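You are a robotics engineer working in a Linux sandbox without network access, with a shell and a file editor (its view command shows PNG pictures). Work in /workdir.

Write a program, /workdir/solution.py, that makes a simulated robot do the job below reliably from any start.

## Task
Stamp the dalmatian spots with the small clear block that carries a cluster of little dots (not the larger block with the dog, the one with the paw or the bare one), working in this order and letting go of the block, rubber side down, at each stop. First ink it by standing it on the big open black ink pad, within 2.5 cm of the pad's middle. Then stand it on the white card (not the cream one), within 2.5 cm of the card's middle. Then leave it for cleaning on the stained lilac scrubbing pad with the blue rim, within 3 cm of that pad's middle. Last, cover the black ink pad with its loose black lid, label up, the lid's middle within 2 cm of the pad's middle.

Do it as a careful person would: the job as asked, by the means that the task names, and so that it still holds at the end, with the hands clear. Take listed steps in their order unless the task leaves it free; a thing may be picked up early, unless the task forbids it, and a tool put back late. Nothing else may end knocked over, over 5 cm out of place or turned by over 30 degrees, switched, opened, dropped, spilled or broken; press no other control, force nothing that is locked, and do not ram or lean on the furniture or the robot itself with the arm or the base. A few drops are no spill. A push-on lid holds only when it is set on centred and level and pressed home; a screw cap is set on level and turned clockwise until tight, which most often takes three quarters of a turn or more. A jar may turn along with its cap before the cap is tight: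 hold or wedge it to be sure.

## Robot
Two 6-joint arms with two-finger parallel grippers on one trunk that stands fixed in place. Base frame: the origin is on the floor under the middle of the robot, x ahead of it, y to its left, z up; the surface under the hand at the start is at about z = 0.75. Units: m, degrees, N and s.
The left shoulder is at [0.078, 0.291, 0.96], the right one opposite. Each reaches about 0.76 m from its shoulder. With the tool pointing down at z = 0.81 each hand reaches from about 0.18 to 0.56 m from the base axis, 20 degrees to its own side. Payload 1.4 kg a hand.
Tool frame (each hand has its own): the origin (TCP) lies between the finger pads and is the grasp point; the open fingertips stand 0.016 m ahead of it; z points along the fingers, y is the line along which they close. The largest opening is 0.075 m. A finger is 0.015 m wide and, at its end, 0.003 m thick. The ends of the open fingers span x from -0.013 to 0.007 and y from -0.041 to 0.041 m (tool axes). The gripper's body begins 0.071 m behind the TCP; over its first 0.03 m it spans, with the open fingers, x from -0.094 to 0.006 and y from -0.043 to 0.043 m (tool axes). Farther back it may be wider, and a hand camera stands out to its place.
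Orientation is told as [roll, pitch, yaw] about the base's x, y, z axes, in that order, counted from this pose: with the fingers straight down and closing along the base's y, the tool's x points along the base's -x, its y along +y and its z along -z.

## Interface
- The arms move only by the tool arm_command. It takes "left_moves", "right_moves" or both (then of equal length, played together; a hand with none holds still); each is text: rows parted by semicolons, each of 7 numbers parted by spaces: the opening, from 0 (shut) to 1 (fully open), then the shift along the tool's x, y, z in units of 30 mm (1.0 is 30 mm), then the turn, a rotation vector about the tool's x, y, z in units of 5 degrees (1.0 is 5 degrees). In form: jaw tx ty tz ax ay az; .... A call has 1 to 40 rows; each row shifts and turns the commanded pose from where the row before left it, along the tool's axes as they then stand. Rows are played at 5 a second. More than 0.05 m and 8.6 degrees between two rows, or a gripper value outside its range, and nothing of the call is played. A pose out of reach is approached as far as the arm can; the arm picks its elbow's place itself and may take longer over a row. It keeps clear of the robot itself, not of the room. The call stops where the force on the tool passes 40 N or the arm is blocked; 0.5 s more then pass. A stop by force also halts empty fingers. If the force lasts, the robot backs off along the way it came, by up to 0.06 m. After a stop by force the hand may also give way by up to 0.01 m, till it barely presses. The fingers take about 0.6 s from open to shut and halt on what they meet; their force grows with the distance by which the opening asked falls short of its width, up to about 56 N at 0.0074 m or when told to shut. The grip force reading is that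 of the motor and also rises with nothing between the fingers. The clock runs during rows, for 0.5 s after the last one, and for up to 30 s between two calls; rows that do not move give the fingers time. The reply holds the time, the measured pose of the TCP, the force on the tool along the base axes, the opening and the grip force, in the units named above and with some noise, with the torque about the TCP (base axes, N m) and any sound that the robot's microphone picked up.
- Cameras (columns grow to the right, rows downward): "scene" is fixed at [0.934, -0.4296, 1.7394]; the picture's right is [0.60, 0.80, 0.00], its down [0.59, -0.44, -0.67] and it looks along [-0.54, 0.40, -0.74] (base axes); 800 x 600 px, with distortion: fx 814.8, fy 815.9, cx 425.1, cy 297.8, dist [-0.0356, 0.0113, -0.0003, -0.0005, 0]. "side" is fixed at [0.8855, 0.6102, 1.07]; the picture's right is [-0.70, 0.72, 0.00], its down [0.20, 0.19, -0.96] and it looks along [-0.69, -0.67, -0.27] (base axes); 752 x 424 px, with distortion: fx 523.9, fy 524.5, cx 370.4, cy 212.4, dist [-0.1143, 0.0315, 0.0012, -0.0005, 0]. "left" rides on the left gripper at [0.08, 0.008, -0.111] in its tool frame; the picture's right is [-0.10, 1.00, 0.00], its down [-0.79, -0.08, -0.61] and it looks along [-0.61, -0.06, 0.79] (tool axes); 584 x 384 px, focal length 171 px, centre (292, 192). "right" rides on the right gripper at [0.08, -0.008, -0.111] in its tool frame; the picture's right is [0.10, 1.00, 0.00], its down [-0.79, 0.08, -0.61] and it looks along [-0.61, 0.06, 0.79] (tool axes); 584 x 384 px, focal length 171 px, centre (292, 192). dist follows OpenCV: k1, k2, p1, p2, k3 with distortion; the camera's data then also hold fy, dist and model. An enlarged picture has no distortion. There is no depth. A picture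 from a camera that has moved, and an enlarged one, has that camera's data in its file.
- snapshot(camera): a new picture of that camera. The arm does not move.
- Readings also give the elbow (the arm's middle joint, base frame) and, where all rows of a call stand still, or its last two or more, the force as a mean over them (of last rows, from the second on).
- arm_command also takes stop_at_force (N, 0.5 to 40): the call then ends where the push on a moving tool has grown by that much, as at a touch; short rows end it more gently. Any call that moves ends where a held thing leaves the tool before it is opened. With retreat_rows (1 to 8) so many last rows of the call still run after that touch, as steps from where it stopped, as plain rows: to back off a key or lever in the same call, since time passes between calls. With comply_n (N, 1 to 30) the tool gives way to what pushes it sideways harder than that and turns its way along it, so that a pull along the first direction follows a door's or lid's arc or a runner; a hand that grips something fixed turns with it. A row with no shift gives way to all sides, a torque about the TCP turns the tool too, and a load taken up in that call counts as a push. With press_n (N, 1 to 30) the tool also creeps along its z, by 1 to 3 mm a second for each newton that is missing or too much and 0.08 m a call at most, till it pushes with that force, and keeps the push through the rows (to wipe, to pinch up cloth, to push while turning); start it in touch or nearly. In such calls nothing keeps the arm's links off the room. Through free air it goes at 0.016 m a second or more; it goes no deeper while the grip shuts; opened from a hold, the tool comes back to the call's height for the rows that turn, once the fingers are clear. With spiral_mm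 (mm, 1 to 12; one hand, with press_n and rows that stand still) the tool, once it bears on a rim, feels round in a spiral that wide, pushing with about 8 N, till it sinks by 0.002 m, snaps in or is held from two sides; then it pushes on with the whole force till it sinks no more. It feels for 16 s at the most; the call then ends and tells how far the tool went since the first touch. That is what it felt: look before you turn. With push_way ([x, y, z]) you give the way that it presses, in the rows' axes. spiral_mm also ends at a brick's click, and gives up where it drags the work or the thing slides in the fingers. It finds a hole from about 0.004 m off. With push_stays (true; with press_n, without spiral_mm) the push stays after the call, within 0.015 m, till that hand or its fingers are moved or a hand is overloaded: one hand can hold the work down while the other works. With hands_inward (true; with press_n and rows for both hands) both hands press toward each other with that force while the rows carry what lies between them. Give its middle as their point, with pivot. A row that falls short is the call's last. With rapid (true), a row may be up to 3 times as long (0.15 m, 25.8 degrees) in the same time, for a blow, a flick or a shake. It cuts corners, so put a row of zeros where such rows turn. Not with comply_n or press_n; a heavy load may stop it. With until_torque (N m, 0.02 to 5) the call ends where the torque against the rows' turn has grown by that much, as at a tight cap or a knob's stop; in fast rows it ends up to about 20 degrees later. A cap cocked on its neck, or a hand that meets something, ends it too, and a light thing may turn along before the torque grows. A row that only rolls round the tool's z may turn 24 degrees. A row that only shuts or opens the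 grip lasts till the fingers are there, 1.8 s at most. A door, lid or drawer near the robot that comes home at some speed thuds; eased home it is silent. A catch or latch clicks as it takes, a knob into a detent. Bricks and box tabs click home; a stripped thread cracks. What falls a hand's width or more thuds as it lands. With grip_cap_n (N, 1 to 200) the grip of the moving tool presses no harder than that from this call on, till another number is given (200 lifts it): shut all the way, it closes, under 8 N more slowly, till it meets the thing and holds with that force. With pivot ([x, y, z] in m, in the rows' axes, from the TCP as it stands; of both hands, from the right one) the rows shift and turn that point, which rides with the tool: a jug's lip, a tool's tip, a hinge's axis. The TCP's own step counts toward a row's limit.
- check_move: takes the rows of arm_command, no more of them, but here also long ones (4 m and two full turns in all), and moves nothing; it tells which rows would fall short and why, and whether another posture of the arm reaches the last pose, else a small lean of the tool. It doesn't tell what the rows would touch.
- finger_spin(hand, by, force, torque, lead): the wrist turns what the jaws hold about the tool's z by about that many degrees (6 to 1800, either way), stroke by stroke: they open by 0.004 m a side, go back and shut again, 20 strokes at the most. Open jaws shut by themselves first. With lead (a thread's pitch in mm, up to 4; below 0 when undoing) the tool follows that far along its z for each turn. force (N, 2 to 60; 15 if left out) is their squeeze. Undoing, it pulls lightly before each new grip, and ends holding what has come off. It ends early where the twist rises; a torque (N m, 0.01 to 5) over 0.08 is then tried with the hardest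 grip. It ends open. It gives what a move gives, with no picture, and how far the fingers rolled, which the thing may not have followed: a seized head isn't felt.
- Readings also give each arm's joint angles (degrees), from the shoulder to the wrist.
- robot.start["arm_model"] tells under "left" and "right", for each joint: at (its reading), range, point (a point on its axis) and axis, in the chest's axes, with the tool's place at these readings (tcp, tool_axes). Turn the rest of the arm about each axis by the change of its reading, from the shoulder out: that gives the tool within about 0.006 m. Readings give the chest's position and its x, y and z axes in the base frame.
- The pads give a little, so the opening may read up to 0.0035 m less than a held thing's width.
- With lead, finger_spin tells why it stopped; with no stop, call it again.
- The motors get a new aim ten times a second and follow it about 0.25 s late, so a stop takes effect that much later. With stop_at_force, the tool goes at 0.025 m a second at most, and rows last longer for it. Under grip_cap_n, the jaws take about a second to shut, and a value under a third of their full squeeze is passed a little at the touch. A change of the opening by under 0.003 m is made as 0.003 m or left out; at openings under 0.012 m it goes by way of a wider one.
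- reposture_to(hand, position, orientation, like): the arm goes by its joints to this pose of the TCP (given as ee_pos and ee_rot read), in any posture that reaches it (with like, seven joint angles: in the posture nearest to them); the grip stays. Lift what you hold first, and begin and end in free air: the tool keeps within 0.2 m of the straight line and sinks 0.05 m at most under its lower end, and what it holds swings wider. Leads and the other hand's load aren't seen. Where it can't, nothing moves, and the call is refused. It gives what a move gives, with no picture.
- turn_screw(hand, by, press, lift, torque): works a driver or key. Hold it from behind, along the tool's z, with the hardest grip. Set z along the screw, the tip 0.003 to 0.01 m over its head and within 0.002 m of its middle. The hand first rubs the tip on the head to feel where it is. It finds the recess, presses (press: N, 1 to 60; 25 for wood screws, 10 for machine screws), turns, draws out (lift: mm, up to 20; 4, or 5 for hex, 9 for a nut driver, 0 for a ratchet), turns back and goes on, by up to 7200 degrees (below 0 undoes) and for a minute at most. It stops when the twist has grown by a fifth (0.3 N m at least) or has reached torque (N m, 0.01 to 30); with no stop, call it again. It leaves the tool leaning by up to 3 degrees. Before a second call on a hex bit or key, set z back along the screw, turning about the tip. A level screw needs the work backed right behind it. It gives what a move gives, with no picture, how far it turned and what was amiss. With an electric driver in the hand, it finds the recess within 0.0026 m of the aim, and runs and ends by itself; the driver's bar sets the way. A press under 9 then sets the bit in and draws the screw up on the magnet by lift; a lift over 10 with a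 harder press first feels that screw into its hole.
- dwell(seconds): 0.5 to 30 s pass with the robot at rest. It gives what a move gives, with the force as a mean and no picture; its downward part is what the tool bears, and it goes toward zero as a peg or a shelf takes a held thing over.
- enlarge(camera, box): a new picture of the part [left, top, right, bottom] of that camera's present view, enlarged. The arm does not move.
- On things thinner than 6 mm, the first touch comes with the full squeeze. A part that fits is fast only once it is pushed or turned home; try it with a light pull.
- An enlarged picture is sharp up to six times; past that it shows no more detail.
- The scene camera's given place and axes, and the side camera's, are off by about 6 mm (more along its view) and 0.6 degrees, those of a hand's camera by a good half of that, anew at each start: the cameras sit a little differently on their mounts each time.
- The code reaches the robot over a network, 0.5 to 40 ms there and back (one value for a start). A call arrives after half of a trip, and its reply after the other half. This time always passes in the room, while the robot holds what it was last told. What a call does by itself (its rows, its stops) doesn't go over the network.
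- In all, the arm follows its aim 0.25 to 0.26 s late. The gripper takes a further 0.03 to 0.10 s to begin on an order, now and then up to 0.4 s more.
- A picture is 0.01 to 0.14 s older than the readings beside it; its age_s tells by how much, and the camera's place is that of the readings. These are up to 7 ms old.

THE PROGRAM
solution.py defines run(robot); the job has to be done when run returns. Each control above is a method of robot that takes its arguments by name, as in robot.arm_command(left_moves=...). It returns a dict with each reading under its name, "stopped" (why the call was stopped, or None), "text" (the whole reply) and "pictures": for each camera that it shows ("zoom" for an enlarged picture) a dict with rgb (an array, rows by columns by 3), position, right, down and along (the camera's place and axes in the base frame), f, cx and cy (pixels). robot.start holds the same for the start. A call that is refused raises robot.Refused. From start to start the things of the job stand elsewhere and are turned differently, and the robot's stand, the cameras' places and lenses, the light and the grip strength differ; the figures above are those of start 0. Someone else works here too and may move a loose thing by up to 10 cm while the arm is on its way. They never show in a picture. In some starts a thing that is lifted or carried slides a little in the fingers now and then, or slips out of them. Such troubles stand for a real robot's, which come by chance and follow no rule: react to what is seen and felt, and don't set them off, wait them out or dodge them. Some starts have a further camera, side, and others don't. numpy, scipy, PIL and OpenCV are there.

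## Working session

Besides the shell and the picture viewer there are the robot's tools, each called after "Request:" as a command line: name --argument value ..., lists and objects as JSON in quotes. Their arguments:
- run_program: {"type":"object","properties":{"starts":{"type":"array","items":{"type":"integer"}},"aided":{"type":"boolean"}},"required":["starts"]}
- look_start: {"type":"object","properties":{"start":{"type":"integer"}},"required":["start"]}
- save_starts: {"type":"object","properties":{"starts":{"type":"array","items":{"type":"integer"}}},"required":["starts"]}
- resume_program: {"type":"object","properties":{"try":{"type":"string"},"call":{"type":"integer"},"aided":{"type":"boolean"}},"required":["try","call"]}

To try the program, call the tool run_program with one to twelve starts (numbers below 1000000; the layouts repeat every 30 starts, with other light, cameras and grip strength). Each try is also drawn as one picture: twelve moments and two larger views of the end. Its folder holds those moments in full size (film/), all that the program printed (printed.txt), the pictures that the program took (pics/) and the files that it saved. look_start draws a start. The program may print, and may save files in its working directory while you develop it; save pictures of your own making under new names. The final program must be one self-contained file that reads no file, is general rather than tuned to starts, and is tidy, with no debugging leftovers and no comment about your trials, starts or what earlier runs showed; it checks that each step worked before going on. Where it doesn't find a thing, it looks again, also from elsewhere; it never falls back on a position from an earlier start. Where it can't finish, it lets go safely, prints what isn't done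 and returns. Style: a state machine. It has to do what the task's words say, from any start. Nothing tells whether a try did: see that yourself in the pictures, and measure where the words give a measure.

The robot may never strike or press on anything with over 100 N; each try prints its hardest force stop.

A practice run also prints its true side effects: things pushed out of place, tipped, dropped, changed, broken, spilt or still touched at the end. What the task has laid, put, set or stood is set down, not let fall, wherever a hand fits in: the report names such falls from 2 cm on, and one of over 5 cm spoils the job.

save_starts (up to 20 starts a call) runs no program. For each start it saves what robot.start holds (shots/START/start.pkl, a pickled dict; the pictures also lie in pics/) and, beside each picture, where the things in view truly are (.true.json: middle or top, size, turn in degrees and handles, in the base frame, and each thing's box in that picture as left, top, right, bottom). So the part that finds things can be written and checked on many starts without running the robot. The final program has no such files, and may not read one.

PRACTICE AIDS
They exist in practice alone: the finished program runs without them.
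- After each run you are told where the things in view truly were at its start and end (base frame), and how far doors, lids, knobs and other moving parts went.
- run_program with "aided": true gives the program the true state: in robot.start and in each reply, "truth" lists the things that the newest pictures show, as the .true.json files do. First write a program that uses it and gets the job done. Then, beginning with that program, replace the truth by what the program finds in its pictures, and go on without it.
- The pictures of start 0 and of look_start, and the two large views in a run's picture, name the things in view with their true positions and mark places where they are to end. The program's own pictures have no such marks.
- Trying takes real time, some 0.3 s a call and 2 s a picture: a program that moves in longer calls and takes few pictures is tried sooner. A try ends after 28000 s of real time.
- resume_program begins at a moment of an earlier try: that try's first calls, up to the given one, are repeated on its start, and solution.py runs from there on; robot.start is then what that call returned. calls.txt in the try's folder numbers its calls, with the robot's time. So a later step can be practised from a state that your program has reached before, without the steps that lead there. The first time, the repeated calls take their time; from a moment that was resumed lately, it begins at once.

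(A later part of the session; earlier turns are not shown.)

```bash
cd /workdir && cat src/c_arm.py; cat dev/wrap.py; cat dev/build.sh
```

```text
# ---------------------------------------------------------------- moving

class Interrupted(Exception):
    """A move ended early: the hand met something or lost what it held."""


class Load:
    """A thing in a hand, and how it lies against the hand's station."""

    def __init__(self, name, pose, level, station):
        self.name = name
        self.offset = placed(np.r_[pose[:2] - station[:2], 0], (0, 0, -station[3]), level - station[2])
        self.yaw = pose[2] - station[3]

    def pose_at(self, station):
        x, y, level = placed(self.offset, station[[0, 1, 3]], station[2])
        return np.r_[x, y, station[3] + self.yaw], level

    def station_for(self, place, level, yaw, tilt):
        """The station that brings the thing to this place with its sides square to the yaw."""
        yaw = yaw - wrap(self.yaw, np.pi / 2)
        return np.r_[np.r_[place, level] - placed(self.offset, (0, 0, yaw), 0), yaw, tilt]


class Arm:
    """One arm: moves its tool to true stations and corrects for the joints' friction."""

    ROW_SHIFT, ROW_TURN, MOST_ROWS = 0.03, np.radians(5), 40
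    # How far the command has to lead each joint before friction lets it go.
    STICKING = np.radians([0.15, 0.65, 0.45, 0.4, 0.25, 0.25])
    STIFFNESS = np.array([80, 80, 80, 40, 10, 10])

    def __init__(self, robot, side, world):
        self.robot, self.side, self.world = robot, side, world
        self.mount = np.zeros(6)
        self.load = None
        self.jaw = 1.0
        self.read(robot.start)
        self.aim = self.place, self.axes

    def read(self, reply):
        self.place = np.array(reply[self.side + "_ee_pos"], float)
        upright = Rotation.from_euler("xyz", reply[self.side + "_ee_rot"], degrees=True).as_matrix()
        self.axes = upright @ np.diag([-1.0, 1.0, -1.0])
        self.joints = joints_for(self.side, self.place, self.axes)[0]
        self.gap = reply[self.side + "_opening"]

    def to_tool(self, picture):
        """Place and axes of this hand's camera in the tool's frame."""
        return self.axes.T @ (picture["position"] - self.place), self.axes.T @ picture_axes(picture)

    def station(self):
        return station_of(*self.world.true_tool(self.side, self.joints))

    def body_room(self, stations, gap):
        """How far the hand stays from the robot's base plate and from the arm's own column."""
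        axes = tool_axes(stations)
        hand = np.vstack([*finger_points(gap), PALM, CAMERA_BOX])
        points = stations[..., None, :3] + hand @ np.swapaxes(axes, -1, -2)
        plate = np.maximum(points[..., 0] - PLATE_FRONT, points[..., 2] - PLATE_TOP).min(axis=-1)
        camera = stations[..., :3] + axes @ CAMERA_PLACE - ARM_BASE[self.side]
        return np.minimum(plate, np.linalg.norm(camera[..., :2], axis=-1) - COLUMN_RADIUS)

    def path(self, start, end):
        """Joint angles for an arc round the arm's base, bent where needed to stay in reach and clear."""
        def polar(station):
            angle = bearing(self.side, station)
            radius = np.linalg.norm((station[:3] - ARM_BASE[self.side])[:2])
            return np.r_[radius, angle, station[2], wrap(station[3] - angle), station[4]]

        share = np.linspace(0, 1, 61)
        radius, angle, z, yaw, tilt = (polar(start) + share[:, None] * (polar(end) - polar(start))).T
        step = 0.002 * np.minimum(1, 10 * np.minimum(share, 1 - share))
        for _ in range(30):
            stations = np.c_[(ARM_BASE[self.side] + radius[:, None] * heading(angle))[:, :2], z, yaw + angle, tilt]
            joints, spare = self.world.readings_for(self.side, stations)
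            too_far = spare < 0.002
            too_near = self.body_room(stations, self.jaw * FULL_GAP) < 0.002
            if not np.any(too_far | too_near):
                break
            radius = radius + step * (1.0 * too_near - too_far)
        return joints

    def lag(self):
        return joints_for(self.side, *self.aim)[0] - self.joints

    def play(self, poses, **options):
        """Lead the commanded pose through these poses, a row each."""
        for first in range(0, len(poses), self.MOST_ROWS):
            steps = [self.aim, *poses[first:first + self.MOST_ROWS]]
            rows = [(self.jaw, *(axes.T @ (to_place - place) / self.ROW_SHIFT), *turn_between(axes, to_axes) / self.ROW_TURN)
                    for (place, axes), (to_place, to_axes) in zip(steps, steps[1:])]
            text = "; ".join(" ".join(f"{value:.5f}" for value in row) for row in rows)
            place, axes = self.place, self.axes
            reply = self.robot.arm_command(**{self.side + "_moves": text}, **options)
            self.read(reply)
            self.world.arm_moved(self.side, np.linalg.norm(self.place - place) / 0.25
                                 + np.linalg.norm(turn_between(axes, self.axes)) / 1.5)
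            self.aim = (self.place, self.axes) if reply["stopped"] else steps[-1]
            if reply["stopped"]:
                raise Interrupted(reply["stopped"])

    def follow(self, path, pace):
        """Command these joint angles one after the other, in even rows no longer than pace."""
        path = np.vstack([self.joints + self.lag(), path])
        points, frames = links_at(self.side, path)
        effort = np.r_[0, np.cumsum(np.maximum(
            np.linalg.norm(np.diff(points[-1], axis=0), axis=1) / pace,
            np.linalg.norm(turn_between(frames[:-1], frames[1:]), axis=1) / np.radians(6)))]
        count = int(effort[-1]) + 1
        marks = np.r_[np.arange(count) + 0.5, count, count] * effort[-1] / count
        points, frames = links_at(self.side, np.stack([np.interp(marks, effort, joint) for joint in path.T], axis=1))
        self.play(list(zip(points[-1], frames)))

    def lead_through(self, path, pace):
        """Bring the joints along this path, each one's command ahead by what it sticks."""
        pull = np.clip(np.gradient(path, axis=0) * len(path) / np.radians(0.5), -1, 1)
        self.follow(path + pull * self.STICKING + (1 - np.abs(pull)) * self.lag(), pace)

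    def move(self, station, pace=0.02):
        path = self.path(self.station(), station)
        self.lead_through(path + (self.joints - path[0]) * np.linspace(1, 0, len(path))[:, None], pace)

    def correct(self, station):
        """Lead the command on by what the joints fall short of the station."""
        short, lag = self.world.readings_for(self.side, station)[0] - self.joints, self.lag()
        reverses = (short * lag < 0) & (np.abs(short) > np.radians(0.12))
        lag = np.where(reverses, 0.5 * np.sign(short) * self.STICKING, lag) + 0.85 * short
        self.follow(self.joints + np.clip(lag, -3 * self.STICKING, 3 * self.STICKING), 0.012)

    def settle(self, station, level, upright, tries=6):
        """Go to the station and correct till the tool is that near, level and upright; gives what is left."""
        self.move(station, 0.012)
        for _ in range(tries):
            short = station[:3] - self.station()[:3]
            if np.linalg.norm(short[:2]) < level and abs(short[2]) < upright:
                break
            self.correct(station)
        return station[:3] - self.station()[:3]

    def pressing_lead(self, force):
        """How far the command has to lead each joint for the tool to press straight down."""
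        heights = links_at(self.side, self.joints + 1e-4 * np.eye(7, 6, -1))[0][-1][:, 2]
        return force * (heights[0] - heights[1:]) / 1e-4 / self.STIFFNESS

    def press(self, force):
        self.follow(self.joints + self.pressing_lead(force), 0.008)

    def relax(self):
        """Stop pressing: command the pose that the tool has."""
        self.follow(self.joints, 0.012)

    def set_gap(self, gap, **options):
        self.jaw = float(np.clip(gap / FULL_GAP, 0, 1))
        self.play([self.aim] * 5, **options)

# ======== dev logging only
import pickle as _pk, copy as _cp
np.set_printoptions(precision=4, suppress=True, linewidth=200)
_NM={'pad':'black ink pad','lid':'black ink pad lid','scrub':'stamp scrubbing pad','card':'white card scrap','block':'small acrylic block'}
class _Rob:
    def __init__(s,r):
        s._r=r;s.start=r.start;s.Refused=r.Refused;s.n=0;s.T={};s.last=r.start;s.note(r.start)
    def note(s,rep):
        for t in rep.get('truth') or []: s.T[t['name']]=t
    def __getattr__(s,k):
        f=getattr(s._r,k)
        def g(**kw):
            s.n+=1;rep=f(**kw);s.note(rep)
            if 'left_ee_pos' in rep: s.last=rep
            return rep
        return g
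def _tp(t):
    if 'own_corners' in t:
        C=np.array(t['own_corners']);d=(C[1]-C[0])+(C[2]-C[3]);return np.r_[C.mean(0)[:2],np.arctan2(d[1],d[0])]
    return np.r_[t['centre'][:2],np.radians(t['yaw'])]
_run=run
def run(robot):
    rob=_Rob(robot);LOG=open('dev.txt','w');views=[]
    def P(*a): print(f"[{rob.n:3d} {rob.last['t']:5.1f}]",*a,file=LOG,flush=True)
    job=Job(rob);w=job.world
    def errs():
        o=[]
        for k,n in _NM.items():
            if n in rob.T and k in w.known:
                e=w.pose(k)-_tp(rob.T[n]);o.append(f"{k} {e[0]*1e3:.1f} {e[1]*1e3:.1f} {np.degrees(wrap(e[2],np.pi)):.1f}")
            elif k in w.known: o.append(f"{k}@{w.pose(k)[0]:.3f},{w.pose(k)[1]:.3f},{np.degrees(w.pose(k)[2]):.0f}")
        return ' | '.join(o)
    def hook(cls,name,after):
        f=getattr(cls,name)
        f=getattr(f,'_f',f)
        def g(self,*a,**k):
            try: r=f(self,*a,**k)
            except Exception as e:
                if cls is Job: P('STATE',name,'RAISED',repr(e)[:150])
                raise
            after(self,r,*a,**k);return r
        g._f=f;g.__name__=name;setattr(cls,name,g)
    for st in 'survey search plan sight approach grasp press carry aim_anew set_down drag verify recover review give_up'.split():
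        def after(self,r,st=st):
            P('STATE',st,'->',getattr(r,'__name__',r),errs())
            if st in('plan','aim_anew') and r and r.__name__ in('approach','carry','sight'):
                t=self.way;P('   PLAN',self.index,type(t).__name__,t.side,'tilt',round(np.degrees(t.tilt)),'pick',self.pick_station(),t[3:])
            if st in('set_down','grasp','drag','recover','review','carry') and rob.T: P('   TRUTH',*[f"{k} {np.round(rob.T[n]['centre'],3).tolist()} {rob.T[n].get('yaw')} {rob.T[n].get('tilt')}" for k,n in _NM.items() if n in rob.T and 'centre' in rob.T[n]])
        hook(Job,st,after)
    def mv(tag):
        def f(self,r,station,*a,**k):
            e=self.station()-station
            P('  ',tag,self.side,station[:3],np.degrees(station[3:]).round(0),'err',(e[:3]*1e3).round(1),np.degrees(wrap(e[3:])).round(1),'lag',np.degrees(self.lag()).round(2),'F',rob.last[self.side+'_force'],'gap',self.gap)
        return f
    hook(Arm,'move',mv('move'));hook(Arm,'correct',mv('corr'))
    hook(Arm,'press',lambda self,r,*a,**k:P('   press',self.side,self.station()[:3],'lag',np.degrees(self.lag()).round(2),'F',rob.last[self.side+'_force']))
    hook(Arm,'set_gap',lambda self,r,*a,**k:P('   gap',self.side,self.gap,rob.last[self.side+'_finger_force'],self.station()[:3],'F',rob.last[self.side+'_force']))
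    hook(Load,'__init__',lambda self,r,*a:P('   load',self.name,(self.offset*1e3).round(1),round(np.degrees(wrap(self.yaw,np.pi/2)),1)))
    init=getattr(View.__init__,'_f',View.__init__);seen={}
    def vinit(self,name,picture,world,arms):
        key=id(picture)
        if key not in seen: seen[key]=(picture,cv2.imencode('.png',np.asarray(picture['rgb']))[1])
        views.append(dict(n=rob.n,name=name,pic={k:v for k,v in picture.items() if k!='rgb'},png=seen[key][1],world=_cp.deepcopy(world.__dict__),truth=dict(rob.T),step=job.index,
            arms={h:{k:(_cp.deepcopy(v.__dict__) if k=='load' and v else _cp.deepcopy(v)) for k,v in a.__dict__.items() if k not in('robot','world')} for h,a in arms.items()}))
        init(self,name,picture,world,arms);self.k=len(views)-1
    vinit._f=init;View.__init__=vinit
    hook(Eyes,'outlines',lambda self,r,view,wanted=None:P('   view',view.k,view.name,wanted,r,errs()))
    def pf(self,r,c,s,h=None):
        views[self.view.k].update(dots=(np.array(c),s),thing=self.name,held=h)
        if r or self.pattern is PATTERNS[self.name][-1]: P('   patt',self.view.k,self.view.name,self.name,'held' if h else '',r,[id(p) for p in PATTERNS[self.name]].index(id(self.pattern)),round(getattr(self,'lk',0),2),errs() if r else '')
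    hook(PatternFinder,'find',pf)
    hook(PatternFinder,'likeness',lambda self,r,*a:setattr(self,'lk',r))
    try: job.run()
    finally:
        P('END',errs());P('mounts',{h:a.mount for h,a in job.arms.items()});P('arms',{h:w.state[w.slot[h]] for h in SIDES})
        _pk.dump(views,open('views.pkl','wb'))
#!/bin/sh
cd /workdir
cat src/a_geom.py src/b_see.py src/c_arm.py src/d_job.py > dev/sol.py
cp dev/sol.py solution.py
[ "$1" = dev ] && cat dev/wrap.py >> solution.py
exit 0
```

```bash
cd /workdir && grep -n "STATE\|view \|patt\|TRUTH" runs/013_start47/dev.txt | tail -60 | cut -c1-260
```

```text
127:[101 117.6]    patt 50 left block  True 0 0.78 pad -1.1 -1.1 0.1 | lid -0.4 -1.8 -0.0 | scrub -0.7 1.4 0.2 | card -1.4 -0.0 0.5 | block -2.0 2.4 -0.0
128:[102 117.6]    view 51 left scrub True pad -1.8 0.1 0.2 | lid -0.4 -1.8 -0.0 | scrub -0.7 1.4 0.2 | card -2.2 1.1 0.4 | block -2.0 2.4 -0.0
129:[102 117.6] STATE verify -> plan pad -1.8 0.1 0.2 | lid -0.4 -1.8 -0.0 | scrub -0.7 1.4 0.2 | card -2.2 1.1 0.4 | block -2.0 2.4 -0.0
130:[102 117.6] STATE plan -> sight pad -1.8 0.1 0.2 | lid -0.4 -1.8 -0.0 | scrub -0.7 1.4 0.2 | card -2.2 1.1 0.4 | block -2.0 2.4 -0.0
135:[106 127.0]    view 52 right pad True pad -0.6 -0.9 0.2 | lid -0.5 -1.6 0.0 | scrub -0.3 1.1 0.2 | card -1.3 -0.1 0.4 | block -1.6 2.1 -0.0
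136:[106 127.0] STATE sight -> approach pad -0.6 -0.9 0.2 | lid -0.5 -1.6 0.0 | scrub -0.3 1.1 0.2 | card -1.3 -0.1 0.4 | block -1.6 2.1 -0.0
139:[109 131.4]    view 53 right lid True pad -0.6 -1.0 0.3 | lid -0.4 -1.7 0.0 | scrub -0.3 1.0 0.2 | card -1.3 -0.0 0.4 | block -1.6 2.0 0.0
140:[109 131.4] STATE approach -> grasp pad -0.6 -1.0 0.3 | lid -0.4 -1.7 0.0 | scrub -0.3 1.0 0.2 | card -1.3 -0.0 0.4 | block -1.6 2.0 0.0
142:[111 133.2]    view 54 right lid True pad -0.5 -1.0 0.2 | lid -0.4 -1.7 0.0 | scrub -0.3 1.0 0.2 | card -1.1 -0.1 0.4 | block -1.6 2.0 0.0
147:[115 139.2] STATE grasp -> carry pad -0.5 -1.0 0.2 | lid -1.4 -1.7 0.0 | scrub -0.3 1.0 0.2 | card -1.1 -0.1 0.4 | block -1.6 2.0 0.0
148:[115 139.2]    TRUTH pad [0.476, 0.002, 0.757] -41.0 0 lid [0.369, -0.178, 0.756] -90.0 0 scrub [0.359, 0.272, 0.757] -86.0 0 card [0.583, 0.062, 0.75] None None block [0.357, 0.273, 0.776] 42.0 0
151:[118 144.3]    view 55 right pad None pad -0.4 -0.7 0.3 | lid -110.4 -179.6 -49.0 | scrub -0.3 1.1 0.2 | card -1.1 0.2 0.5 | block -1.6 2.1 0.0
152:[119 144.3]    view 56 scene pad True pad 0.4 -0.5 0.1 | lid -110.1 -179.6 -49.0 | scrub -0.4 1.3 0.3 | card -0.0 0.5 0.4 | block -1.7 2.2 0.2
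153:[119 144.3] STATE carry -> set_down pad 0.4 -0.5 0.1 | lid -110.1 -179.6 -49.0 | scrub -0.4 1.3 0.3 | card -0.0 0.5 0.4 | block -1.7 2.2 0.2
154:[119 144.3]    TRUTH pad [0.476, 0.002, 0.757] -41.0 0 lid [0.478, 0.0, 0.789] -41.0 0 scrub [0.359, 0.272, 0.757] -86.0 0 card [0.583, 0.062, 0.75] None None block [0.357, 0.273, 0.776] 42.0 0
156:[121 145.9]    view 57 right pad None pad 0.4 -0.5 0.1 | lid -110.2 -180.6 -49.0 | scrub -0.4 1.3 0.3 | card 0.0 0.5 0.4 | block -1.7 2.2 0.2
157:[122 145.9]    view 58 scene pad None pad 0.4 -0.4 0.1 | lid -110.1 -180.5 -49.0 | scrub -0.4 1.2 0.3 | card 0.0 0.6 0.3 | block -1.7 2.2 0.2
158:[123 145.9]    view 59 left pad True pad 0.4 -0.4 0.0 | lid -109.1 -180.5 -49.0 | scrub -0.4 1.1 0.3 | card -0.0 0.6 0.3 | block -1.7 2.1 0.2
159:[125 145.9]    patt 61 right lid held True 0 0.96 pad 0.4 -0.4 0.0 | lid -1.3 1.8 1.0 | scrub -0.4 1.1 0.3 | card -0.0 0.6 0.3 | block -1.7 2.1 0.2
165:[131 156.0] STATE set_down -> verify pad -1.6 -2.4 0.0 | lid -0.8 -2.7 -0.9 | scrub -0.4 1.1 0.3 | card -0.0 0.6 0.3 | block -1.7 2.1 0.2
166:[131 156.0]    TRUTH pad [0.478, 0.004, 0.757] -41.0 0 lid [0.479, 0.004, 0.762] -40.0 0 scrub [0.359, 0.272, 0.757] -86.0 0 card [0.583, 0.062, 0.75] None None block [0.357, 0.273, 0.776] 42.0 0
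167:[132 156.0]    view 62 right lid None pad -1.6 -2.4 0.0 | lid -0.8 -2.7 -0.9 | scrub -0.4 1.1 0.3 | card -0.0 0.6 0.3 | block -1.7 2.1 0.2
168:[133 156.0]    patt 64 right lid  True 0 0.97 pad -1.6 -2.8 0.0 | lid -0.8 0.5 -0.1 | scrub -0.4 0.7 0.3 | card -0.0 0.2 0.3 | block -1.7 1.7 0.2
169:[134 156.0]    view 65 right pad None pad -1.6 -2.9 0.0 | lid -0.9 0.7 -0.0 | scrub -0.4 0.7 0.3 | card 0.0 0.2 0.3 | block -1.7 1.7 0.2
170:[135 156.0]    view 66 scene pad None pad -1.6 -2.8 0.0 | lid -1.0 0.8 -0.1 | scrub -0.3 0.6 0.3 | card 0.0 0.2 0.3 | block -1.6 1.6 0.2
171:[136 156.0]    view 67 left pad None pad -1.6 -2.8 0.0 | lid -1.0 0.8 -0.0 | scrub -0.3 0.6 0.2 | card -0.0 0.2 0.3 | block -1.6 1.6 0.2
172:[137 156.0]    view 68 side pad None pad -1.6 -2.8 -0.0 | lid -1.0 0.7 -0.1 | scrub -0.3 0.6 0.2 | card 0.0 0.1 0.3 | block -1.6 1.6 0.2
173:[137 156.0] STATE verify -> plan pad -1.6 -2.8 -0.0 | lid -1.0 0.7 -0.1 | scrub -0.3 0.6 0.2 | card 0.0 0.1 0.3 | block -1.6 1.6 0.2
174:[137 156.0] STATE plan -> review pad -1.6 -2.8 -0.0 | lid -1.0 0.7 -0.1 | scrub -0.3 0.6 0.2 | card 0.0 0.1 0.3 | block -1.6 1.6 0.2
177:[140 163.0]    view 69 right block None pad -1.6 -2.8 -0.0 | lid -1.0 0.8 -0.1 | scrub -0.3 0.6 0.2 | card 0.0 0.2 0.3 | block -1.6 1.7 0.2
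178:[141 163.0]    patt 71 right block  False 3 0 
179:[142 163.0]    view 72 scene block None pad -1.6 -2.8 -0.0 | lid -1.0 0.8 -0.1 | scrub -0.3 0.6 0.2 | card -0.0 0.2 0.3 | block -1.6 1.6 0.2
180:[143 163.0]    patt 74 scene block  True 0 0.82 pad -1.8 -2.7 -0.0 | lid -1.2 0.9 -0.1 | scrub -0.4 0.6 0.2 | card -0.2 0.2 0.3 | block -0.4 1.1 0.1
181:[144 163.0]    view 75 right scrub True pad -1.8 -2.7 -0.0 | lid -1.2 0.9 -0.1 | scrub -0.4 0.7 0.2 | card -0.2 0.2 0.3 | block -0.4 1.1 0.1
182:[145 163.0]    view 76 right lid None pad -1.8 -2.7 -0.0 | lid -1.2 0.9 -0.1 | scrub -0.4 0.7 0.2 | card -0.2 0.3 0.3 | block -0.4 1.1 0.1
183:[146 163.0]    patt 78 right lid  True 0 0.96 pad -1.8 -2.7 -0.0 | lid -22.8 -29.1 -1.0 | scrub -0.4 0.7 0.2 | card -0.2 0.3 0.3 | block -0.4 1.1 0.1
184:[147 163.0]    view 79 right pad None pad -1.8 -2.7 -0.0 | lid -23.1 -29.4 -1.0 | scrub -0.4 0.7 0.2 | card -0.2 0.3 0.3 | block -0.4 1.1 0.1
185:[148 163.0]    view 80 scene pad False pad -1.8 -2.7 -0.0 | lid -23.1 -29.5 -1.0 | scrub -0.4 0.6 0.2 | card -0.2 0.3 0.2 | block -0.4 1.1 0.1
186:[149 163.0]    view 81 left pad None pad -1.8 -2.7 -0.0 | lid -23.1 -29.5 -1.0 | scrub -0.4 0.6 0.2 | card -0.2 0.3 0.2 | block -0.4 1.1 0.1
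187:[150 163.0]    view 82 side pad None pad -1.7 -2.7 -0.0 | lid -23.1 -29.5 -1.0 | scrub -0.3 0.7 0.2 | card -0.2 0.2 0.2 | block -0.3 1.1 0.1
188:[150 163.0] STATE review -> plan lid -23.1 -29.5 -1.0 | scrub -0.3 0.7 0.2 | card -0.2 0.2 0.2 | block -0.3 1.1 0.1
189:[150 163.0]    TRUTH pad [0.478, 0.004, 0.757] -41.0 0 lid [0.479, 0.004, 0.762] -40.0 0 scrub [0.359, 0.272, 0.757] -86.0 0 card [0.583, 0.062, 0.75] None None block [0.357, 0.273, 0.776] 42.0 0
190:[150 163.0] STATE plan -> search lid -23.1 -29.5 -1.0 | scrub -0.3 0.7 0.2 | card -0.2 0.2 0.2 | block -0.3 1.1 0.1
191:[151 163.0]    view 83 right None None lid -10.5 -17.4 -1.2 | scrub -0.3 0.7 0.2 | card -0.2 0.2 0.2 | block -0.3 1.1 0.1
192:[152 163.0]    view 84 scene None None lid -10.5 -17.4 -1.2 | scrub -0.3 0.6 0.2 | card -0.2 0.3 0.2 | block -0.3 1.1 0.1
193:[153 163.0]    view 85 left None None lid -10.5 -17.4 -1.2 | scrub -0.3 0.6 0.2 | card -0.2 0.3 0.2 | block -0.3 1.1 0.1
194:[154 163.0]    view 86 right None None lid -10.7 -17.6 -1.2 | scrub -0.3 0.6 0.2 | card -0.2 0.3 0.2 | block -0.3 1.1 0.1
195:[155 163.0]    view 87 scene None None lid -10.7 -17.6 -1.2 | scrub -0.3 0.6 0.2 | card -0.2 0.3 0.2 | block -0.3 1.0 0.1
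196:[156 163.0]    view 88 side None None lid -10.7 -17.6 -1.3 | scrub -0.3 0.6 0.2 | card -0.2 0.3 0.2 | block -0.3 1.1 0.1
198:[158 175.0]    view 89 left None None lid -2.3 1.4 -0.2 | scrub -0.3 0.7 0.2 | card -0.2 0.3 0.2 | block -0.3 1.1 0.1
201:[161 182.4]    view 90 right None None lid -2.3 1.4 -0.2 | scrub -0.3 0.7 0.2 | card -0.2 0.3 0.2 | block -0.3 1.1 0.1
203:[163 185.7]    view 91 right None None lid -3.3 -4.0 -0.5 | scrub -0.2 0.7 0.2 | card -0.2 0.3 0.2 | block -0.2 1.2 0.1
206:[166 192.3]    view 92 left None None lid -1.2 -0.5 -0.3 | scrub -0.2 0.6 0.2 | card -0.2 0.2 0.2 | block -0.2 1.1 0.1
208:[168 195.4]    view 93 left None None lid -1.9 0.6 -0.6 | scrub -0.3 0.4 0.2 | card -0.3 0.1 0.2 | block -0.3 0.8 0.1
211:[171 201.4]    view 94 right None None lid -1.9 0.6 -0.6 | scrub -0.3 0.4 0.2 | card -0.3 0.2 0.2 | block -0.3 0.9 0.1
213:[173 204.8]    view 95 right None None lid -1.9 0.6 -0.5 | scrub -0.3 0.4 0.2 | card -0.3 0.2 0.2 | block -0.3 0.8 0.1
216:[176 210.6]    view 96 left None None lid -1.9 0.6 -0.6 | scrub -0.3 0.4 0.2 | card -0.3 0.2 0.2 | block -0.2 0.9 0.1
218:[178 214.1]    view 97 left None None lid -2.0 0.6 -0.6 | scrub -0.2 0.4 0.2 | card -0.3 0.2 0.2 | block -0.2 0.9 0.1
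219:[178 214.1] STATE search -> give_up lid -2.0 0.6 -0.6 | scrub -0.2 0.4 0.2 | card -0.3 0.2 0.2 | block -0.2 0.9 0.1
221:[179 217.1] STATE give_up -> None lid -2.0 0.6 -0.6 | scrub -0.2 0.4 0.2 | card -0.3 0.2 0.2 | block -0.2 0.9 0.1
```

```bash
cd /workdir && grep -n "STATE\|view \|patt\|TRUTH" runs/013_start52/dev.txt | tail -75 | cut -c1-230
```

```text
191:[149 160.5]    patt 87 right lid  True 0 0.88 pad -0.5 2.2 -0.3 | lid 3.8 1.1 -0.0 | scrub -1.4 2.6 -0.4 | card -1.2 2.8 0.2 | block -0.5 3.4 1.0
198:[155 168.9] STATE grasp -> carry pad -0.5 2.2 -0.3 | lid 3.8 1.1 -0.0 | scrub -1.4 2.6 -0.4 | card -1.2 2.8 0.2 | block -0.5 3.4 1.0
199:[155 168.9]    TRUTH pad [0.487, -0.053, 0.757] 160.0 0 lid [0.482, -0.052, 0.765] 160.0 3 scrub [0.38, 0.294, 0.757] -21.0 0 card [0.63, 0.161, 0.75] None None block [0.378, 0.293, 0.776] 1.0 0
202:[158 171.8]    view 88 right pad True pad 0.1 2.6 0.1 | lid 2.7 0.0 -0.0 | scrub -1.4 2.6 -0.4 | card -1.2 2.8 0.2 | block -0.5 3.4 1.0
203:[158 171.8] STATE carry -> set_down pad 0.1 2.6 0.1 | lid 2.7 0.0 -0.0 | scrub -1.4 2.6 -0.4 | card -1.2 2.8 0.2 | block -0.5 3.4 1.0
204:[158 171.8]    TRUTH pad [0.486, -0.054, 0.757] 160.0 0 lid [0.483, -0.051, 0.792] 160.0 3 scrub [0.38, 0.294, 0.757] -21.0 0 card [0.63, 0.161, 0.75] None None block [0.378, 0.293, 0.776] 1.0 0
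206:[160 173.4]    view 89 right pad True pad -0.0 2.5 -0.0 | lid 2.7 1.0 -0.0 | scrub -1.4 2.6 -0.4 | card -1.2 2.8 0.2 | block -0.5 3.4 1.0
207:[162 173.4]    patt 91 right lid held True 0 0.82 pad -0.0 2.5 -0.0 | lid 9.5 -0.7 1.0 | scrub -1.4 2.6 -0.4 | card -1.2 2.8 0.2 | block -0.5 3.4 1.0
216:[170 185.3] STATE set_down -> verify pad -1.0 2.5 -0.0 | lid 8.1 -0.8 0.9 | scrub -1.4 2.6 -0.4 | card -1.2 2.8 0.2 | block -0.5 3.4 1.0
217:[170 185.3]    TRUTH pad [0.487, -0.054, 0.757] 160.0 0 lid [0.478, -0.051, 0.766] 159.0 6 scrub [0.38, 0.294, 0.757] -21.0 0 card [0.63, 0.161, 0.75] None None block [0.378, 0.293, 0.776] 1.0 0
218:[171 185.3]    view 92 right lid None pad -1.1 2.5 -0.1 | lid 8.1 -0.8 0.9 | scrub -1.4 2.6 -0.4 | card -1.2 2.8 0.2 | block -0.5 3.4 1.0
219:[172 185.3]    patt 94 right lid  True 0 0.89 pad -1.3 2.7 -0.1 | lid 9.1 -1.8 1.0 | scrub -1.5 2.8 -0.4 | card -1.4 2.9 0.2 | block -0.6 3.5 1.0
220:[173 185.3]    view 95 right pad None pad -1.3 2.7 -0.1 | lid 9.0 -1.7 1.0 | scrub -1.5 2.8 -0.4 | card -1.4 2.9 0.2 | block -0.6 3.5 1.0
221:[174 185.3]    view 96 scene pad None pad -1.3 2.7 -0.1 | lid 9.0 -1.7 1.0 | scrub -1.5 2.7 -0.4 | card -1.4 2.9 0.2 | block -0.6 3.5 1.0
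222:[175 185.3]    view 97 left pad None pad -1.3 2.7 -0.1 | lid 9.0 -1.7 1.0 | scrub -1.5 2.7 -0.4 | card -1.4 2.9 0.2 | block -0.6 3.5 1.0
223:[176 185.3]    view 98 side pad None pad -1.3 2.7 -0.1 | lid 9.0 -1.7 1.0 | scrub -1.4 2.7 -0.4 | card -1.4 2.9 0.2 | block -0.6 3.5 1.0
224:[176 185.3] STATE verify -> plan pad -1.3 2.7 -0.1 | lid 9.0 -1.7 1.0 | scrub -1.4 2.7 -0.4 | card -1.4 2.9 0.2 | block -0.6 3.5 1.0
225:[176 185.3] STATE plan -> review pad -1.3 2.7 -0.1 | lid 9.0 -1.7 1.0 | scrub -1.4 2.7 -0.4 | card -1.4 2.9 0.2 | block -0.6 3.5 1.0
228:[179 190.6]    view 99 right block None pad -1.3 2.7 -0.1 | lid 9.0 -1.7 1.0 | scrub -1.4 2.8 -0.4 | card -1.4 3.0 0.2 | block -0.6 3.5 1.0
229:[180 190.6]    patt 101 right block  False 3 0 
230:[181 190.6]    view 102 scene block None pad -1.3 2.7 -0.1 | lid 9.0 -1.7 1.0 | scrub -1.4 2.8 -0.4 | card -1.4 3.0 0.2 | block -0.6 3.5 1.0
231:[182 190.6]    patt 104 scene block  True 0 0.79 pad -1.3 2.7 -0.1 | lid 9.0 -1.7 1.0 | scrub -1.4 2.8 -0.4 | card -1.4 3.0 0.2 | block -0.6 3.5 1.0
232:[183 190.6]    view 105 right scrub True pad -1.3 2.7 -0.1 | lid 8.9 -1.6 1.0 | scrub -1.4 2.8 -0.4 | card -1.4 3.0 0.2 | block -0.6 3.6 1.0
233:[184 190.6]    view 106 right lid None pad -1.3 2.8 -0.1 | lid 8.9 -1.6 1.0 | scrub -1.4 2.8 -0.5 | card -1.4 3.0 0.2 | block -0.6 3.6 1.0
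234:[185 190.6]    patt 108 right lid  False 0 0.0 
235:[186 190.6]    view 109 scene lid None pad -1.3 2.8 -0.1 | lid 8.9 -1.6 1.0 | scrub -1.4 2.8 -0.5 | card -1.4 3.0 0.2 | block -0.5 3.6 1.0
236:[187 190.6]    patt 111 scene lid  True 0 0.94 pad -1.3 2.8 -0.1 | lid -4.3 0.8 -6.0 | scrub -1.4 2.8 -0.5 | card -1.4 3.0 0.2 | block -0.5 3.6 1.0
237:[188 190.6]    view 112 right pad None pad -1.3 2.8 -0.1 | lid -4.3 0.8 -6.0 | scrub -1.4 2.9 -0.5 | card -1.4 3.0 0.2 | block -0.5 3.6 1.0
238:[189 190.6]    view 113 scene pad None pad -1.3 2.8 -0.1 | lid -4.3 0.8 -6.0 | scrub -1.4 2.9 -0.5 | card -1.4 3.0 0.2 | block -0.5 3.6 1.0
239:[190 190.6]    view 114 left pad None pad -1.3 2.8 -0.1 | lid -4.3 0.8 -6.0 | scrub -1.4 2.8 -0.5 | card -1.4 3.0 0.2 | block -0.5 3.6 1.0
240:[191 190.6]    view 115 side pad None pad -1.3 2.8 -0.1 | lid -4.3 0.9 -6.0 | scrub -1.4 2.9 -0.5 | card -1.4 3.0 0.2 | block -0.5 3.6 1.0
241:[191 190.6] STATE review -> plan pad -1.3 2.8 -0.1 | lid -4.3 0.9 -6.0 | scrub -1.4 2.9 -0.5 | card -1.4 3.0 0.2 | block -0.5 3.6 1.0
242:[191 190.6]    TRUTH pad [0.487, -0.054, 0.757] 160.0 0 lid [0.478, -0.051, 0.766] 159.0 6 scrub [0.38, 0.294, 0.757] -21.0 0 card [0.63, 0.161, 0.75] None None block [0.378, 0.293, 0.776] 1.0 0
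243:[191 190.6] STATE plan -> approach pad -1.3 2.8 -0.1 | lid -4.3 0.9 -6.0 | scrub -1.4 2.9 -0.5 | card -1.4 3.0 0.2 | block -0.5 3.6 1.0
246:[193 197.2]    view 116 right lid None pad -1.3 2.8 -0.1 | lid -4.3 0.8 -6.0 | scrub -1.4 2.8 -0.5 | card -1.4 3.0 0.1 | block -0.5 3.6 1.0
247:[194 197.2]    patt 118 right lid  True 0 0.91 pad -1.5 2.9 -0.1 | lid -3.7 1.4 -3.0 | scrub -1.3 2.9 -0.5 | card -1.3 3.0 0.1 | block -0.4 3.7 1.0
248:[194 197.2] STATE approach -> grasp pad -1.5 2.9 -0.1 | lid -3.7 1.4 -3.0 | scrub -1.3 2.9 -0.5 | card -1.3 3.0 0.1 | block -0.4 3.7 1.0
250:[196 199.2]    view 119 right lid None pad -1.5 2.9 -0.1 | lid -3.6 1.5 -3.0 | scrub -1.3 2.9 -0.5 | card -1.3 3.0 0.1 | block -0.4 3.7 1.0
251:[197 199.2]    patt 121 right lid  True 0 0.89 pad -1.5 2.9 -0.1 | lid -3.7 1.5 -2.0 | scrub -1.3 2.9 -0.5 | card -1.3 3.0 0.1 | block -0.4 3.7 1.0
260:[205 210.0] STATE grasp -> carry pad -0.5 4.9 -1.1 | lid -2.7 3.5 -2.0 | scrub -1.3 2.9 -0.5 | card -1.3 3.0 0.1 | block -0.4 3.7 1.0
261:[205 210.0]    TRUTH pad [0.486, -0.056, 0.757] 161.0 0 lid [0.477, -0.053, 0.766] 159.0 6 scrub [0.38, 0.294, 0.757] -21.0 0 card [0.63, 0.161, 0.75] None None block [0.378, 0.293, 0.776] 1.0 0
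264:[208 214.4]    view 122 right pad True pad -1.5 1.9 -0.2 | lid -14.7 1.6 -5.0 | scrub -1.3 2.9 -0.5 | card -1.3 3.0 0.1 | block -0.4 3.7 1.0
265:[208 214.4] STATE carry -> set_down pad -1.5 1.9 -0.2 | lid -14.7 1.6 -5.0 | scrub -1.3 2.9 -0.5 | card -1.3 3.0 0.1 | block -0.4 3.7 1.0
266:[208 214.4]    TRUTH pad [0.486, -0.056, 0.757] 161.0 0 lid [0.489, -0.051, 0.791] 162.0 6 scrub [0.38, 0.294, 0.757] -21.0 0 card [0.63, 0.161, 0.75] None None block [0.378, 0.293, 0.776] 1.0 0
268:[210 215.8]    view 123 right pad None pad -1.5 2.0 -0.3 | lid -11.7 6.6 -6.0 | scrub -1.3 2.9 -0.5 | card -1.3 3.0 0.1 | block -0.4 3.7 1.0
269:[211 215.8]    view 124 scene pad None pad -1.5 2.0 -0.3 | lid -11.7 6.6 -6.0 | scrub -1.3 2.9 -0.5 | card -1.3 3.0 0.1 | block -0.4 3.7 1.0
270:[212 215.8]    view 125 left pad None pad -1.5 2.0 -0.3 | lid -10.7 6.6 -6.0 | scrub -1.3 2.9 -0.5 | card -1.3 3.0 0.1 | block -0.4 3.7 1.0
271:[213 215.8]    view 126 side pad True pad -1.2 1.6 -0.5 | lid -10.7 6.7 -6.0 | scrub -1.3 2.9 -0.5 | card -1.3 3.0 0.1 | block -0.4 3.7 1.0
272:[215 215.8]    patt 128 right lid held True 0 0.82 pad -1.2 1.6 -0.5 | lid 7.0 -0.3 1.0 | scrub -1.3 2.9 -0.5 | card -1.3 3.0 0.1 | block -0.4 3.7 1.0
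281:[223 229.5] STATE set_down -> verify pad 0.8 5.6 -1.5 | lid 7.0 2.5 1.4 | scrub -1.3 2.9 -0.5 | card -1.3 3.0 0.1 | block -0.4 3.7 1.0
282:[223 229.5]    TRUTH pad [0.484, -0.06, 0.757] 162.0 0 lid [0.479, -0.058, 0.765] 159.0 3 scrub [0.38, 0.294, 0.757] -21.0 0 card [0.63, 0.161, 0.75] None None block [0.378, 0.293, 0.776] 1.0 0
283:[224 229.5]    view 129 right lid None pad 0.8 5.7 -1.5 | lid 7.0 2.5 1.4 | scrub -1.3 2.9 -0.5 | card -1.3 3.0 0.1 | block -0.4 3.7 1.0
284:[225 229.5]    patt 131 right lid  True 0 0.91 pad 1.3 5.9 -1.5 | lid 4.0 0.4 1.1 | scrub -0.9 3.1 -0.5 | card -0.9 3.3 0.2 | block -0.0 3.9 1.0
285:[226 229.5]    view 132 right pad None pad 1.3 5.9 -1.5 | lid 3.9 0.5 1.0 | scrub -0.9 3.1 -0.5 | card -0.9 3.3 0.2 | block -0.0 3.9 1.0
286:[227 229.5]    view 133 scene pad None pad 1.3 5.9 -1.5 | lid 3.9 0.5 1.0 | scrub -0.9 3.1 -0.5 | card -0.9 3.3 0.2 | block -0.0 3.9 1.0
287:[228 229.5]    view 134 left pad None pad 1.3 5.9 -1.5 | lid 3.9 0.5 1.0 | scrub -0.9 3.1 -0.5 | card -0.9 3.3 0.2 | block -0.0 3.9 1.0
288:[229 229.5]    view 135 side pad None pad 1.3 5.9 -1.5 | lid 3.9 0.5 1.0 | scrub -0.9 3.1 -0.5 | card -0.9 3.3 0.2 | block -0.0 3.9 1.0
289:[229 229.5] STATE verify -> plan pad 1.3 5.9 -1.5 | lid 3.9 0.5 1.0 | scrub -0.9 3.1 -0.5 | card -0.9 3.3 0.2 | block -0.0 3.9 1.0
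290:[229 229.5] STATE plan -> review pad 1.3 5.9 -1.5 | lid 3.9 0.5 1.0 | scrub -0.9 3.1 -0.5 | card -0.9 3.3 0.2 | block -0.0 3.9 1.0
293:[232 234.8]    view 136 right block None pad 1.3 6.0 -1.5 | lid 3.9 0.6 1.0 | scrub -0.9 3.1 -0.5 | card -0.9 3.3 0.2 | block -0.0 3.9 1.0
294:[233 234.8]    patt 138 right block  False 3 0 
295:[234 234.8]    view 139 scene block None pad 1.3 6.0 -1.5 | lid 3.9 0.6 1.0 | scrub -0.8 3.1 -0.5 | card -0.9 3.3 0.2 | block 0.0 3.9 1.0
296:[235 234.8]    patt 141 scene block  True 0 0.79 pad 1.3 6.0 -1.5 | lid 3.9 0.6 1.0 | scrub -0.8 3.1 -0.5 | card -0.9 3.3 0.2 | block 0.0 3.9 1.0
297:[236 234.8]    view 142 right scrub True pad 1.3 6.0 -1.5 | lid 3.9 0.6 1.0 | scrub -0.8 3.2 -0.5 | card -0.9 3.3 0.1 | block 0.0 3.9 1.0
298:[237 234.8]    view 143 right lid None pad 1.3 6.0 -1.5 | lid 3.9 0.6 1.0 | scrub -0.8 3.2 -0.5 | card -0.9 3.3 0.1 | block 0.0 4.0 1.0
299:[238 234.8]    patt 145 right lid  False 0 0.0 
300:[239 234.8]    view 146 scene lid None pad 1.3 6.0 -1.5 | lid 3.9 0.6 1.0 | scrub -0.8 3.2 -0.5 | card -0.9 3.3 0.1 | block 0.0 4.0 1.0
301:[240 234.8]    patt 148 scene lid  True 0 0.96 pad 1.3 6.0 -1.5 | lid -2.1 3.0 -2.0 | scrub -0.8 3.2 -0.5 | card -0.9 3.3 0.1 | block 0.0 4.0 1.0
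302:[241 234.8]    view 149 right pad None pad 1.3 6.0 -1.5 | lid -2.1 3.0 -2.0 | scrub -0.8 3.2 -0.5 | card -0.9 3.3 0.1 | block 0.0 4.0 1.0
303:[242 234.8]    view 150 scene pad None pad 1.3 6.0 -1.5 | lid -2.1 3.0 -2.0 | scrub -0.8 3.2 -0.5 | card -0.9 3.3 0.1 | block 0.1 4.0 1.0
304:[243 234.8]    view 151 left pad None pad 1.3 6.0 -1.5 | lid -2.1 3.0 -2.0 | scrub -0.8 3.2 -0.5 | card -0.9 3.3 0.1 | block 0.1 4.0 1.0
305:[244 234.8]    view 152 side pad None pad 1.3 6.0 -1.5 | lid -2.1 3.0 -2.0 | scrub -0.8 3.2 -0.5 | card -0.9 3.3 0.1 | block 0.1 4.0 1.0
306:[244 234.8] STATE review -> plan pad 1.3 6.0 -1.5 | lid -2.1 3.0 -2.0 | scrub -0.8 3.2 -0.5 | card -0.9 3.3 0.1 | block 0.1 4.0 1.0
307:[244 234.8]    TRUTH pad [0.484, -0.06, 0.757] 162.0 0 lid [0.479, -0.058, 0.765] 159.0 3 scrub [0.38, 0.294, 0.757] -21.0 0 card [0.63, 0.161, 0.75] None None block [0.378, 0.293, 0.776] 1.0 0
308:[244 234.8] STATE plan -> None pad 1.3 6.0 -1.5 | lid -2.1 3.0 -2.0 | scrub -0.8 3.2 -0.5 | card -0.9 3.3 0.1 | block 0.1 4.0 1.0
```

```bash
cd /workdir && python dev/views.py runs/013_start47 raw 64 76 78 80 2>&1 | tail -3; cat dev/views.py | head -50; grep -n "patt.*lid" runs/013_start41/dev.txt runs/013_start48/dev.txt | cut -c1-170
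```

```text
    def load_views(run): return pickle.load(open(f'/workdir/runs/{run}/views.pkl','rb'))
                                            ~~~~^^^^^^^^^^^^^^^^^^^^^^^^^^^^^^^^^^^^^^^
FileNotFoundError: [Errno 2] No such file or directory: '/workdir/runs/runs/013_start47/views.pkl'
import sys,pickle; sys.path.insert(0,'/workdir/dev')
from fit1 import tpose,NM,save,montage,np,cv2
import sol as S
NM=dict(NM,block='small acrylic block')
def load_views(run): return pickle.load(open(f'/workdir/runs/{run}/views.pkl','rb'))
def rebuild(d):
    w=S.World();w.__dict__.update({k:(v.copy() if hasattr(v,'copy') else v) for k,v in d['world'].items()});arms={}
    for h,a in d['arms'].items():
        A=S.Arm.__new__(S.Arm);A.__dict__.update(a);A.world=w;arms[h]=A
        if isinstance(A.load,dict): L=S.Load.__new__(S.Load);L.__dict__.update(A.load);A.load=L
        else: A.load=None
    pic=dict(d['pic'],rgb=cv2.imdecode(d['png'],1))
    return S.View(d['name'],pic,w,arms),w,arms
def draw(v,w,label='',mask=True,names=None):
    im=v.rgb.copy()
    if mask: im[v.clear<.5]=im[v.clear<.5]*.8+[0,0,45]
    im=im.astype(np.uint8)
    for k in (w.known if names is None else names):
        P=S.placed(S.SHAPES[k].points,w.pose(k),w.level(k))
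        if v.camera().depth(P).min()>.02: cv2.polylines(im,[cv2.convexHull((v.camera().project(P)*16).astype(np.int32))],True,(255,0,0) if k in('lid','block') else (0,255,0),1,cv2.LINE_AA,4)
    cv2.putText(im,label,(5,20),0,.6,(255,255,0),2)
    return im
if __name__=='__main__':
    V=load_views(sys.argv[1]);ims=[];raw=sys.argv[2]=='raw'
    for k in map(int,sys.argv[3:]):
        v,w,_=rebuild(V[k]);im=draw(v,w,f"{k} {v.name}",not raw,[] if raw else None);ims.append(cv2.resize(im,(584,int(584*im.shape[0]/im.shape[1])),interpolation=cv2.INTER_AREA))
    save('m0.png',montage(ims,3))
runs/013_start41/dev.txt:17:[ 18  10.7]    patt 11 scene block  True 0 0.93 pad -4.4 -1.5 0.2 | lid -4.7 -2.2 0.1 | scrub -4.5 -1.1 0.3 | card -4.1 -0.8 -0.3
runs/013_start41/dev.txt:23:[ 21  17.3]    patt 14 right block  True 0 0.89 pad -3.4 -2.0 0.1 | lid -3.8 -2.7 0.0 | scrub -3.4 -1.3 0.3 | card -3.0 -1.2 -0.3 | block -2.0
runs/013_start41/dev.txt:27:[ 24  19.4]    patt 17 right block  True 0 0.87 pad -3.2 -2.1 0.1 | lid -3.6 -2.7 0.0 | scrub -3.1 -1.2 0.3 | card -2.7 -1.1 -0.3 | block -1.8
runs/013_start41/dev.txt:54:[ 46  44.0]    patt 25 scene block  True 3 0.96 pad -2.5 -2.1 -0.0 | lid -3.3 -3.0 0.0 | scrub -2.9 -1.3 0.3 | card -2.5 -1.2 -0.3 | block -3.
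runs/013_start41/dev.txt:63:[ 52  55.5]    patt 29 left block  True 3 0.82 pad -2.5 -2.0 -0.0 | lid -3.4 -2.8 0.0 | scrub -2.9 -1.1 0.3 | card -2.4 -1.1 -0.3 | block -3.2
runs/013_start41/dev.txt:98:[ 81  91.3]    patt 46 left block  True 0 0.68 pad -2.2 -5.4 -0.2 | lid -3.1 -2.7 -0.0 | scrub -2.3 -0.9 0.3 | card -2.2 -1.2 -0.2 | block -2.
runs/013_start41/dev.txt:105:[ 85  93.7]    patt 50 left block  True 0 0.66 pad -2.3 -5.0 -0.4 | lid -3.1 -2.7 -0.0 | scrub -2.3 -0.9 0.3 | card -2.1 -1.2 -0.2 | block -2
runs/013_start41/dev.txt:109:[ 88  95.8]    patt 53 left block  True 0 0.66 pad -2.2 -4.9 -0.4 | lid -3.1 -2.7 -0.0 | scrub -2.3 -0.9 0.3 | card -2.1 -1.3 -0.2 | block -2
runs/013_start41/dev.txt:136:[110 124.7]    patt 58 left block  True 1 0.87 pad 0.1 -6.2 -0.2 | lid -2.7 -2.5 -0.0 | scrub -1.1 -0.9 0.1 | card -1.6 -1.4 0.0 | block -4.5
runs/013_start41/dev.txt:171:[137 155.9]    patt 70 right lid held True 0 0.95 pad -0.7 -2.9 -0.4 | lid -1.6 -1.6 1.0 | scrub -0.7 -0.7 0.2 | card -0.8 -0.9 -0.0 | block 
runs/013_start41/dev.txt:180:[145 165.6]    patt 73 right lid  True 0 0.98 pad -0.5 -1.7 -0.4 | lid -1.2 -2.4 -0.0 | scrub -0.5 -0.5 0.2 | card -0.6 -0.7 0.0 | block -4.0
runs/013_start41/dev.txt:192:[155 172.8]    patt 83 scene block  True 1 0.95 pad -0.3 -1.6 -0.4 | lid -1.2 -2.2 -0.0 | scrub -0.4 -0.6 0.2 | card -0.5 -0.7 -0.0 | block 0
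runs/013_start41/dev.txt:195:[158 172.8]    patt 87 right lid  True 0 0.98 pad -0.3 -1.6 -0.4 | lid -27.6 -25.0 -1.0 | scrub -0.3 -0.6 0.2 | card -0.4 -0.7 -0.0 | block 1
runs/013_start41/dev.txt:204:[164 179.4]    patt 93 right lid  True 0 0.98 pad -1.6 -1.4 -0.3 | lid 1.1 -0.1 -0.0 | scrub -0.3 -0.6 0.2 | card -0.4 -0.7 -0.0 | block 1.0 
runs/013_start41/dev.txt:212:[170 183.9]    patt 99 scene block  True 1 0.95 pad -1.6 -1.4 -0.3 | lid 1.1 -0.1 0.0 | scrub -0.3 -0.6 0.2 | card -0.4 -0.6 -0.0 | block 1.1
runs/013_start41/dev.txt:215:[173 183.9]    patt 103 right lid  False 0 0 
runs/013_start41/dev.txt:217:[175 183.9]    patt 106 scene lid  True 0 0.97 pad -1.6 -1.3 -0.3 | lid -2.1 -2.2 -0.7 | scrub -0.2 -0.5 0.2 | card -0.4 -0.6 -0.0 | block 1.
runs/013_start48/dev.txt:27:[ 29   9.9]    patt 22 side block  True 0 0.71 pad 2.3 1.0 0.4 | lid 0.8 1.6 -0.1 | scrub 2.6 4.4 -0.2 | card 3.8 1.8 -0.6
runs/013_start48/dev.txt:33:[ 32  31.2]    patt 25 right block  True 0 0.84 pad 2.3 0.9 0.4 | lid 0.8 1.3 -0.1 | scrub 2.6 4.2 -0.1 | card 3.7 1.6 -0.4 | block 4.1 -0.1 -
runs/013_start48/dev.txt:37:[ 35  33.3]    patt 28 right block  True 0 0.77 pad 2.3 0.8 0.4 | lid 0.8 1.3 -0.0 | scrub 2.5 4.2 -0.1 | card 3.7 1.7 -0.4 | block 3.9 0.0 -0
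runs/013_start48/dev.txt:58:[ 51  53.3]    patt 33 right block  True 3 0.87 pad 3.4 0.9 0.2 | lid 1.0 1.1 -0.0 | scrub 2.4 4.1 -0.1 | card 3.8 1.8 -0.4 | block 3.0 0.3 0.
runs/013_start48/dev.txt:66:[ 56  62.7]    patt 37 left block  True 3 0.91 pad 3.3 0.9 0.1 | lid 1.0 1.7 -0.1 | scrub 2.8 4.7 -0.1 | card 4.0 2.0 -0.4 | block 3.3 0.8 -0.
runs/013_start48/dev.txt:70:[ 59  65.2]    patt 40 left block  True 3 0.79 pad 3.3 0.9 0.0 | lid 1.0 1.7 -0.1 | scrub 2.8 4.7 -0.1 | card 4.0 2.0 -0.4 | block 3.3 1.0 -0.
runs/013_start48/dev.txt:94:[ 78  92.7]    patt 45 left block  True 0 0.8 pad 3.3 -1.2 -0.2 | lid 1.7 1.6 -0.1 | scrub 3.6 4.7 -0.1 | card 4.8 2.1 -0.4 | block 2.9 2.4 -0
runs/013_start48/dev.txt:101:[ 82  95.0]    patt 49 left block  True 0 0.88 pad 3.0 -1.2 -0.3 | lid 1.5 1.7 -0.1 | scrub 3.4 4.7 -0.1 | card 4.6 1.8 -0.5 | block 3.4 1.9 
runs/013_start48/dev.txt:105:[ 85  97.0]    patt 52 left block  True 0 0.84 pad 3.0 -1.3 -0.3 | lid 1.5 1.6 -0.1 | scrub 3.4 4.7 -0.1 | card 4.6 1.8 -0.5 | block 3.3 2.1 
runs/013_start48/dev.txt:128:[103 122.9]    patt 57 left block  True 0 0.85 pad 3.0 -1.7 -0.2 | lid 1.7 1.2 -0.1 | scrub 3.5 4.5 -0.2 | card 2.1 3.1 0.1 | block 3.4 6.7 -
runs/013_start48/dev.txt:162:[129 157.9]    patt 67 right lid held True 0 0.91 pad 2.8 0.9 0.1 | lid 5.3 -1.3 1.0 | scrub 4.0 4.1 -0.4 | card 2.8 1.8 0.1 | block 3.9 6.3 
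runs/013_start48/dev.txt:177:[142 173.1]    patt 70 right lid  True 0 0.93 pad 2.7 0.9 0.1 | lid 5.0 -0.3 1.0 | scrub 3.8 4.1 -0.4 | card 2.7 1.8 0.2 | block 3.7 6.3 -0.2
runs/013_start48/dev.txt:191:[154 178.2]    patt 83 left block  True 0 0.87 pad 2.9 1.0 -0.0 | lid 5.7 -0.3 0.9 | scrub 3.9 4.4 -0.3 | card 4.2 1.7 0.1 | block 3.1 6.2 -0
runs/013_start48/dev.txt:194:[157 178.2]    patt 87 right lid  False 0 0.23 
runs/013_start48/dev.txt:197:[160 178.2]    patt 92 left lid  True 0 0.93 pad 2.9 1.1 -0.0 | lid 12.9 32.1 -3.0 | scrub 3.9 4.5 -0.3 | card 4.2 1.8 0.1 | block 3.1 6.3 -0
runs/013_start48/dev.txt:205:[165 185.9]    patt 97 right lid  True 0 0.95 pad 3.2 -0.1 -0.2 | lid 4.6 -0.4 1.0 | scrub 3.8 4.4 -0.3 | card 4.1 1.8 0.1 | block 3.0 6.2 -0
runs/013_start48/dev.txt:215:[173 190.5]    patt 106 left block  True 0 0.84 pad 3.3 -0.2 -0.3 | lid 4.6 -0.4 1.0 | scrub 3.9 4.5 -0.3 | card 4.1 1.9 0.1 | block 2.9 6.3 
runs/013_start48/dev.txt:218:[176 190.5]    patt 110 right lid  True 0 0.97 pad 3.2 0.7 -0.2 | lid 4.3 0.7 1.4 | scrub 4.0 4.6 -0.3 | card 4.2 1.9 0.1 | block 3.0 6.3 -0.
```

```bash
cd /workdir && python dev/views.py 013_start47 raw 64 76 78 80 2>&1 | tail -3; cp view/m0.png view/a.png; python dev/views.py 013_start48 raw 70 87 92 97 110
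```

```text
(no output)
```

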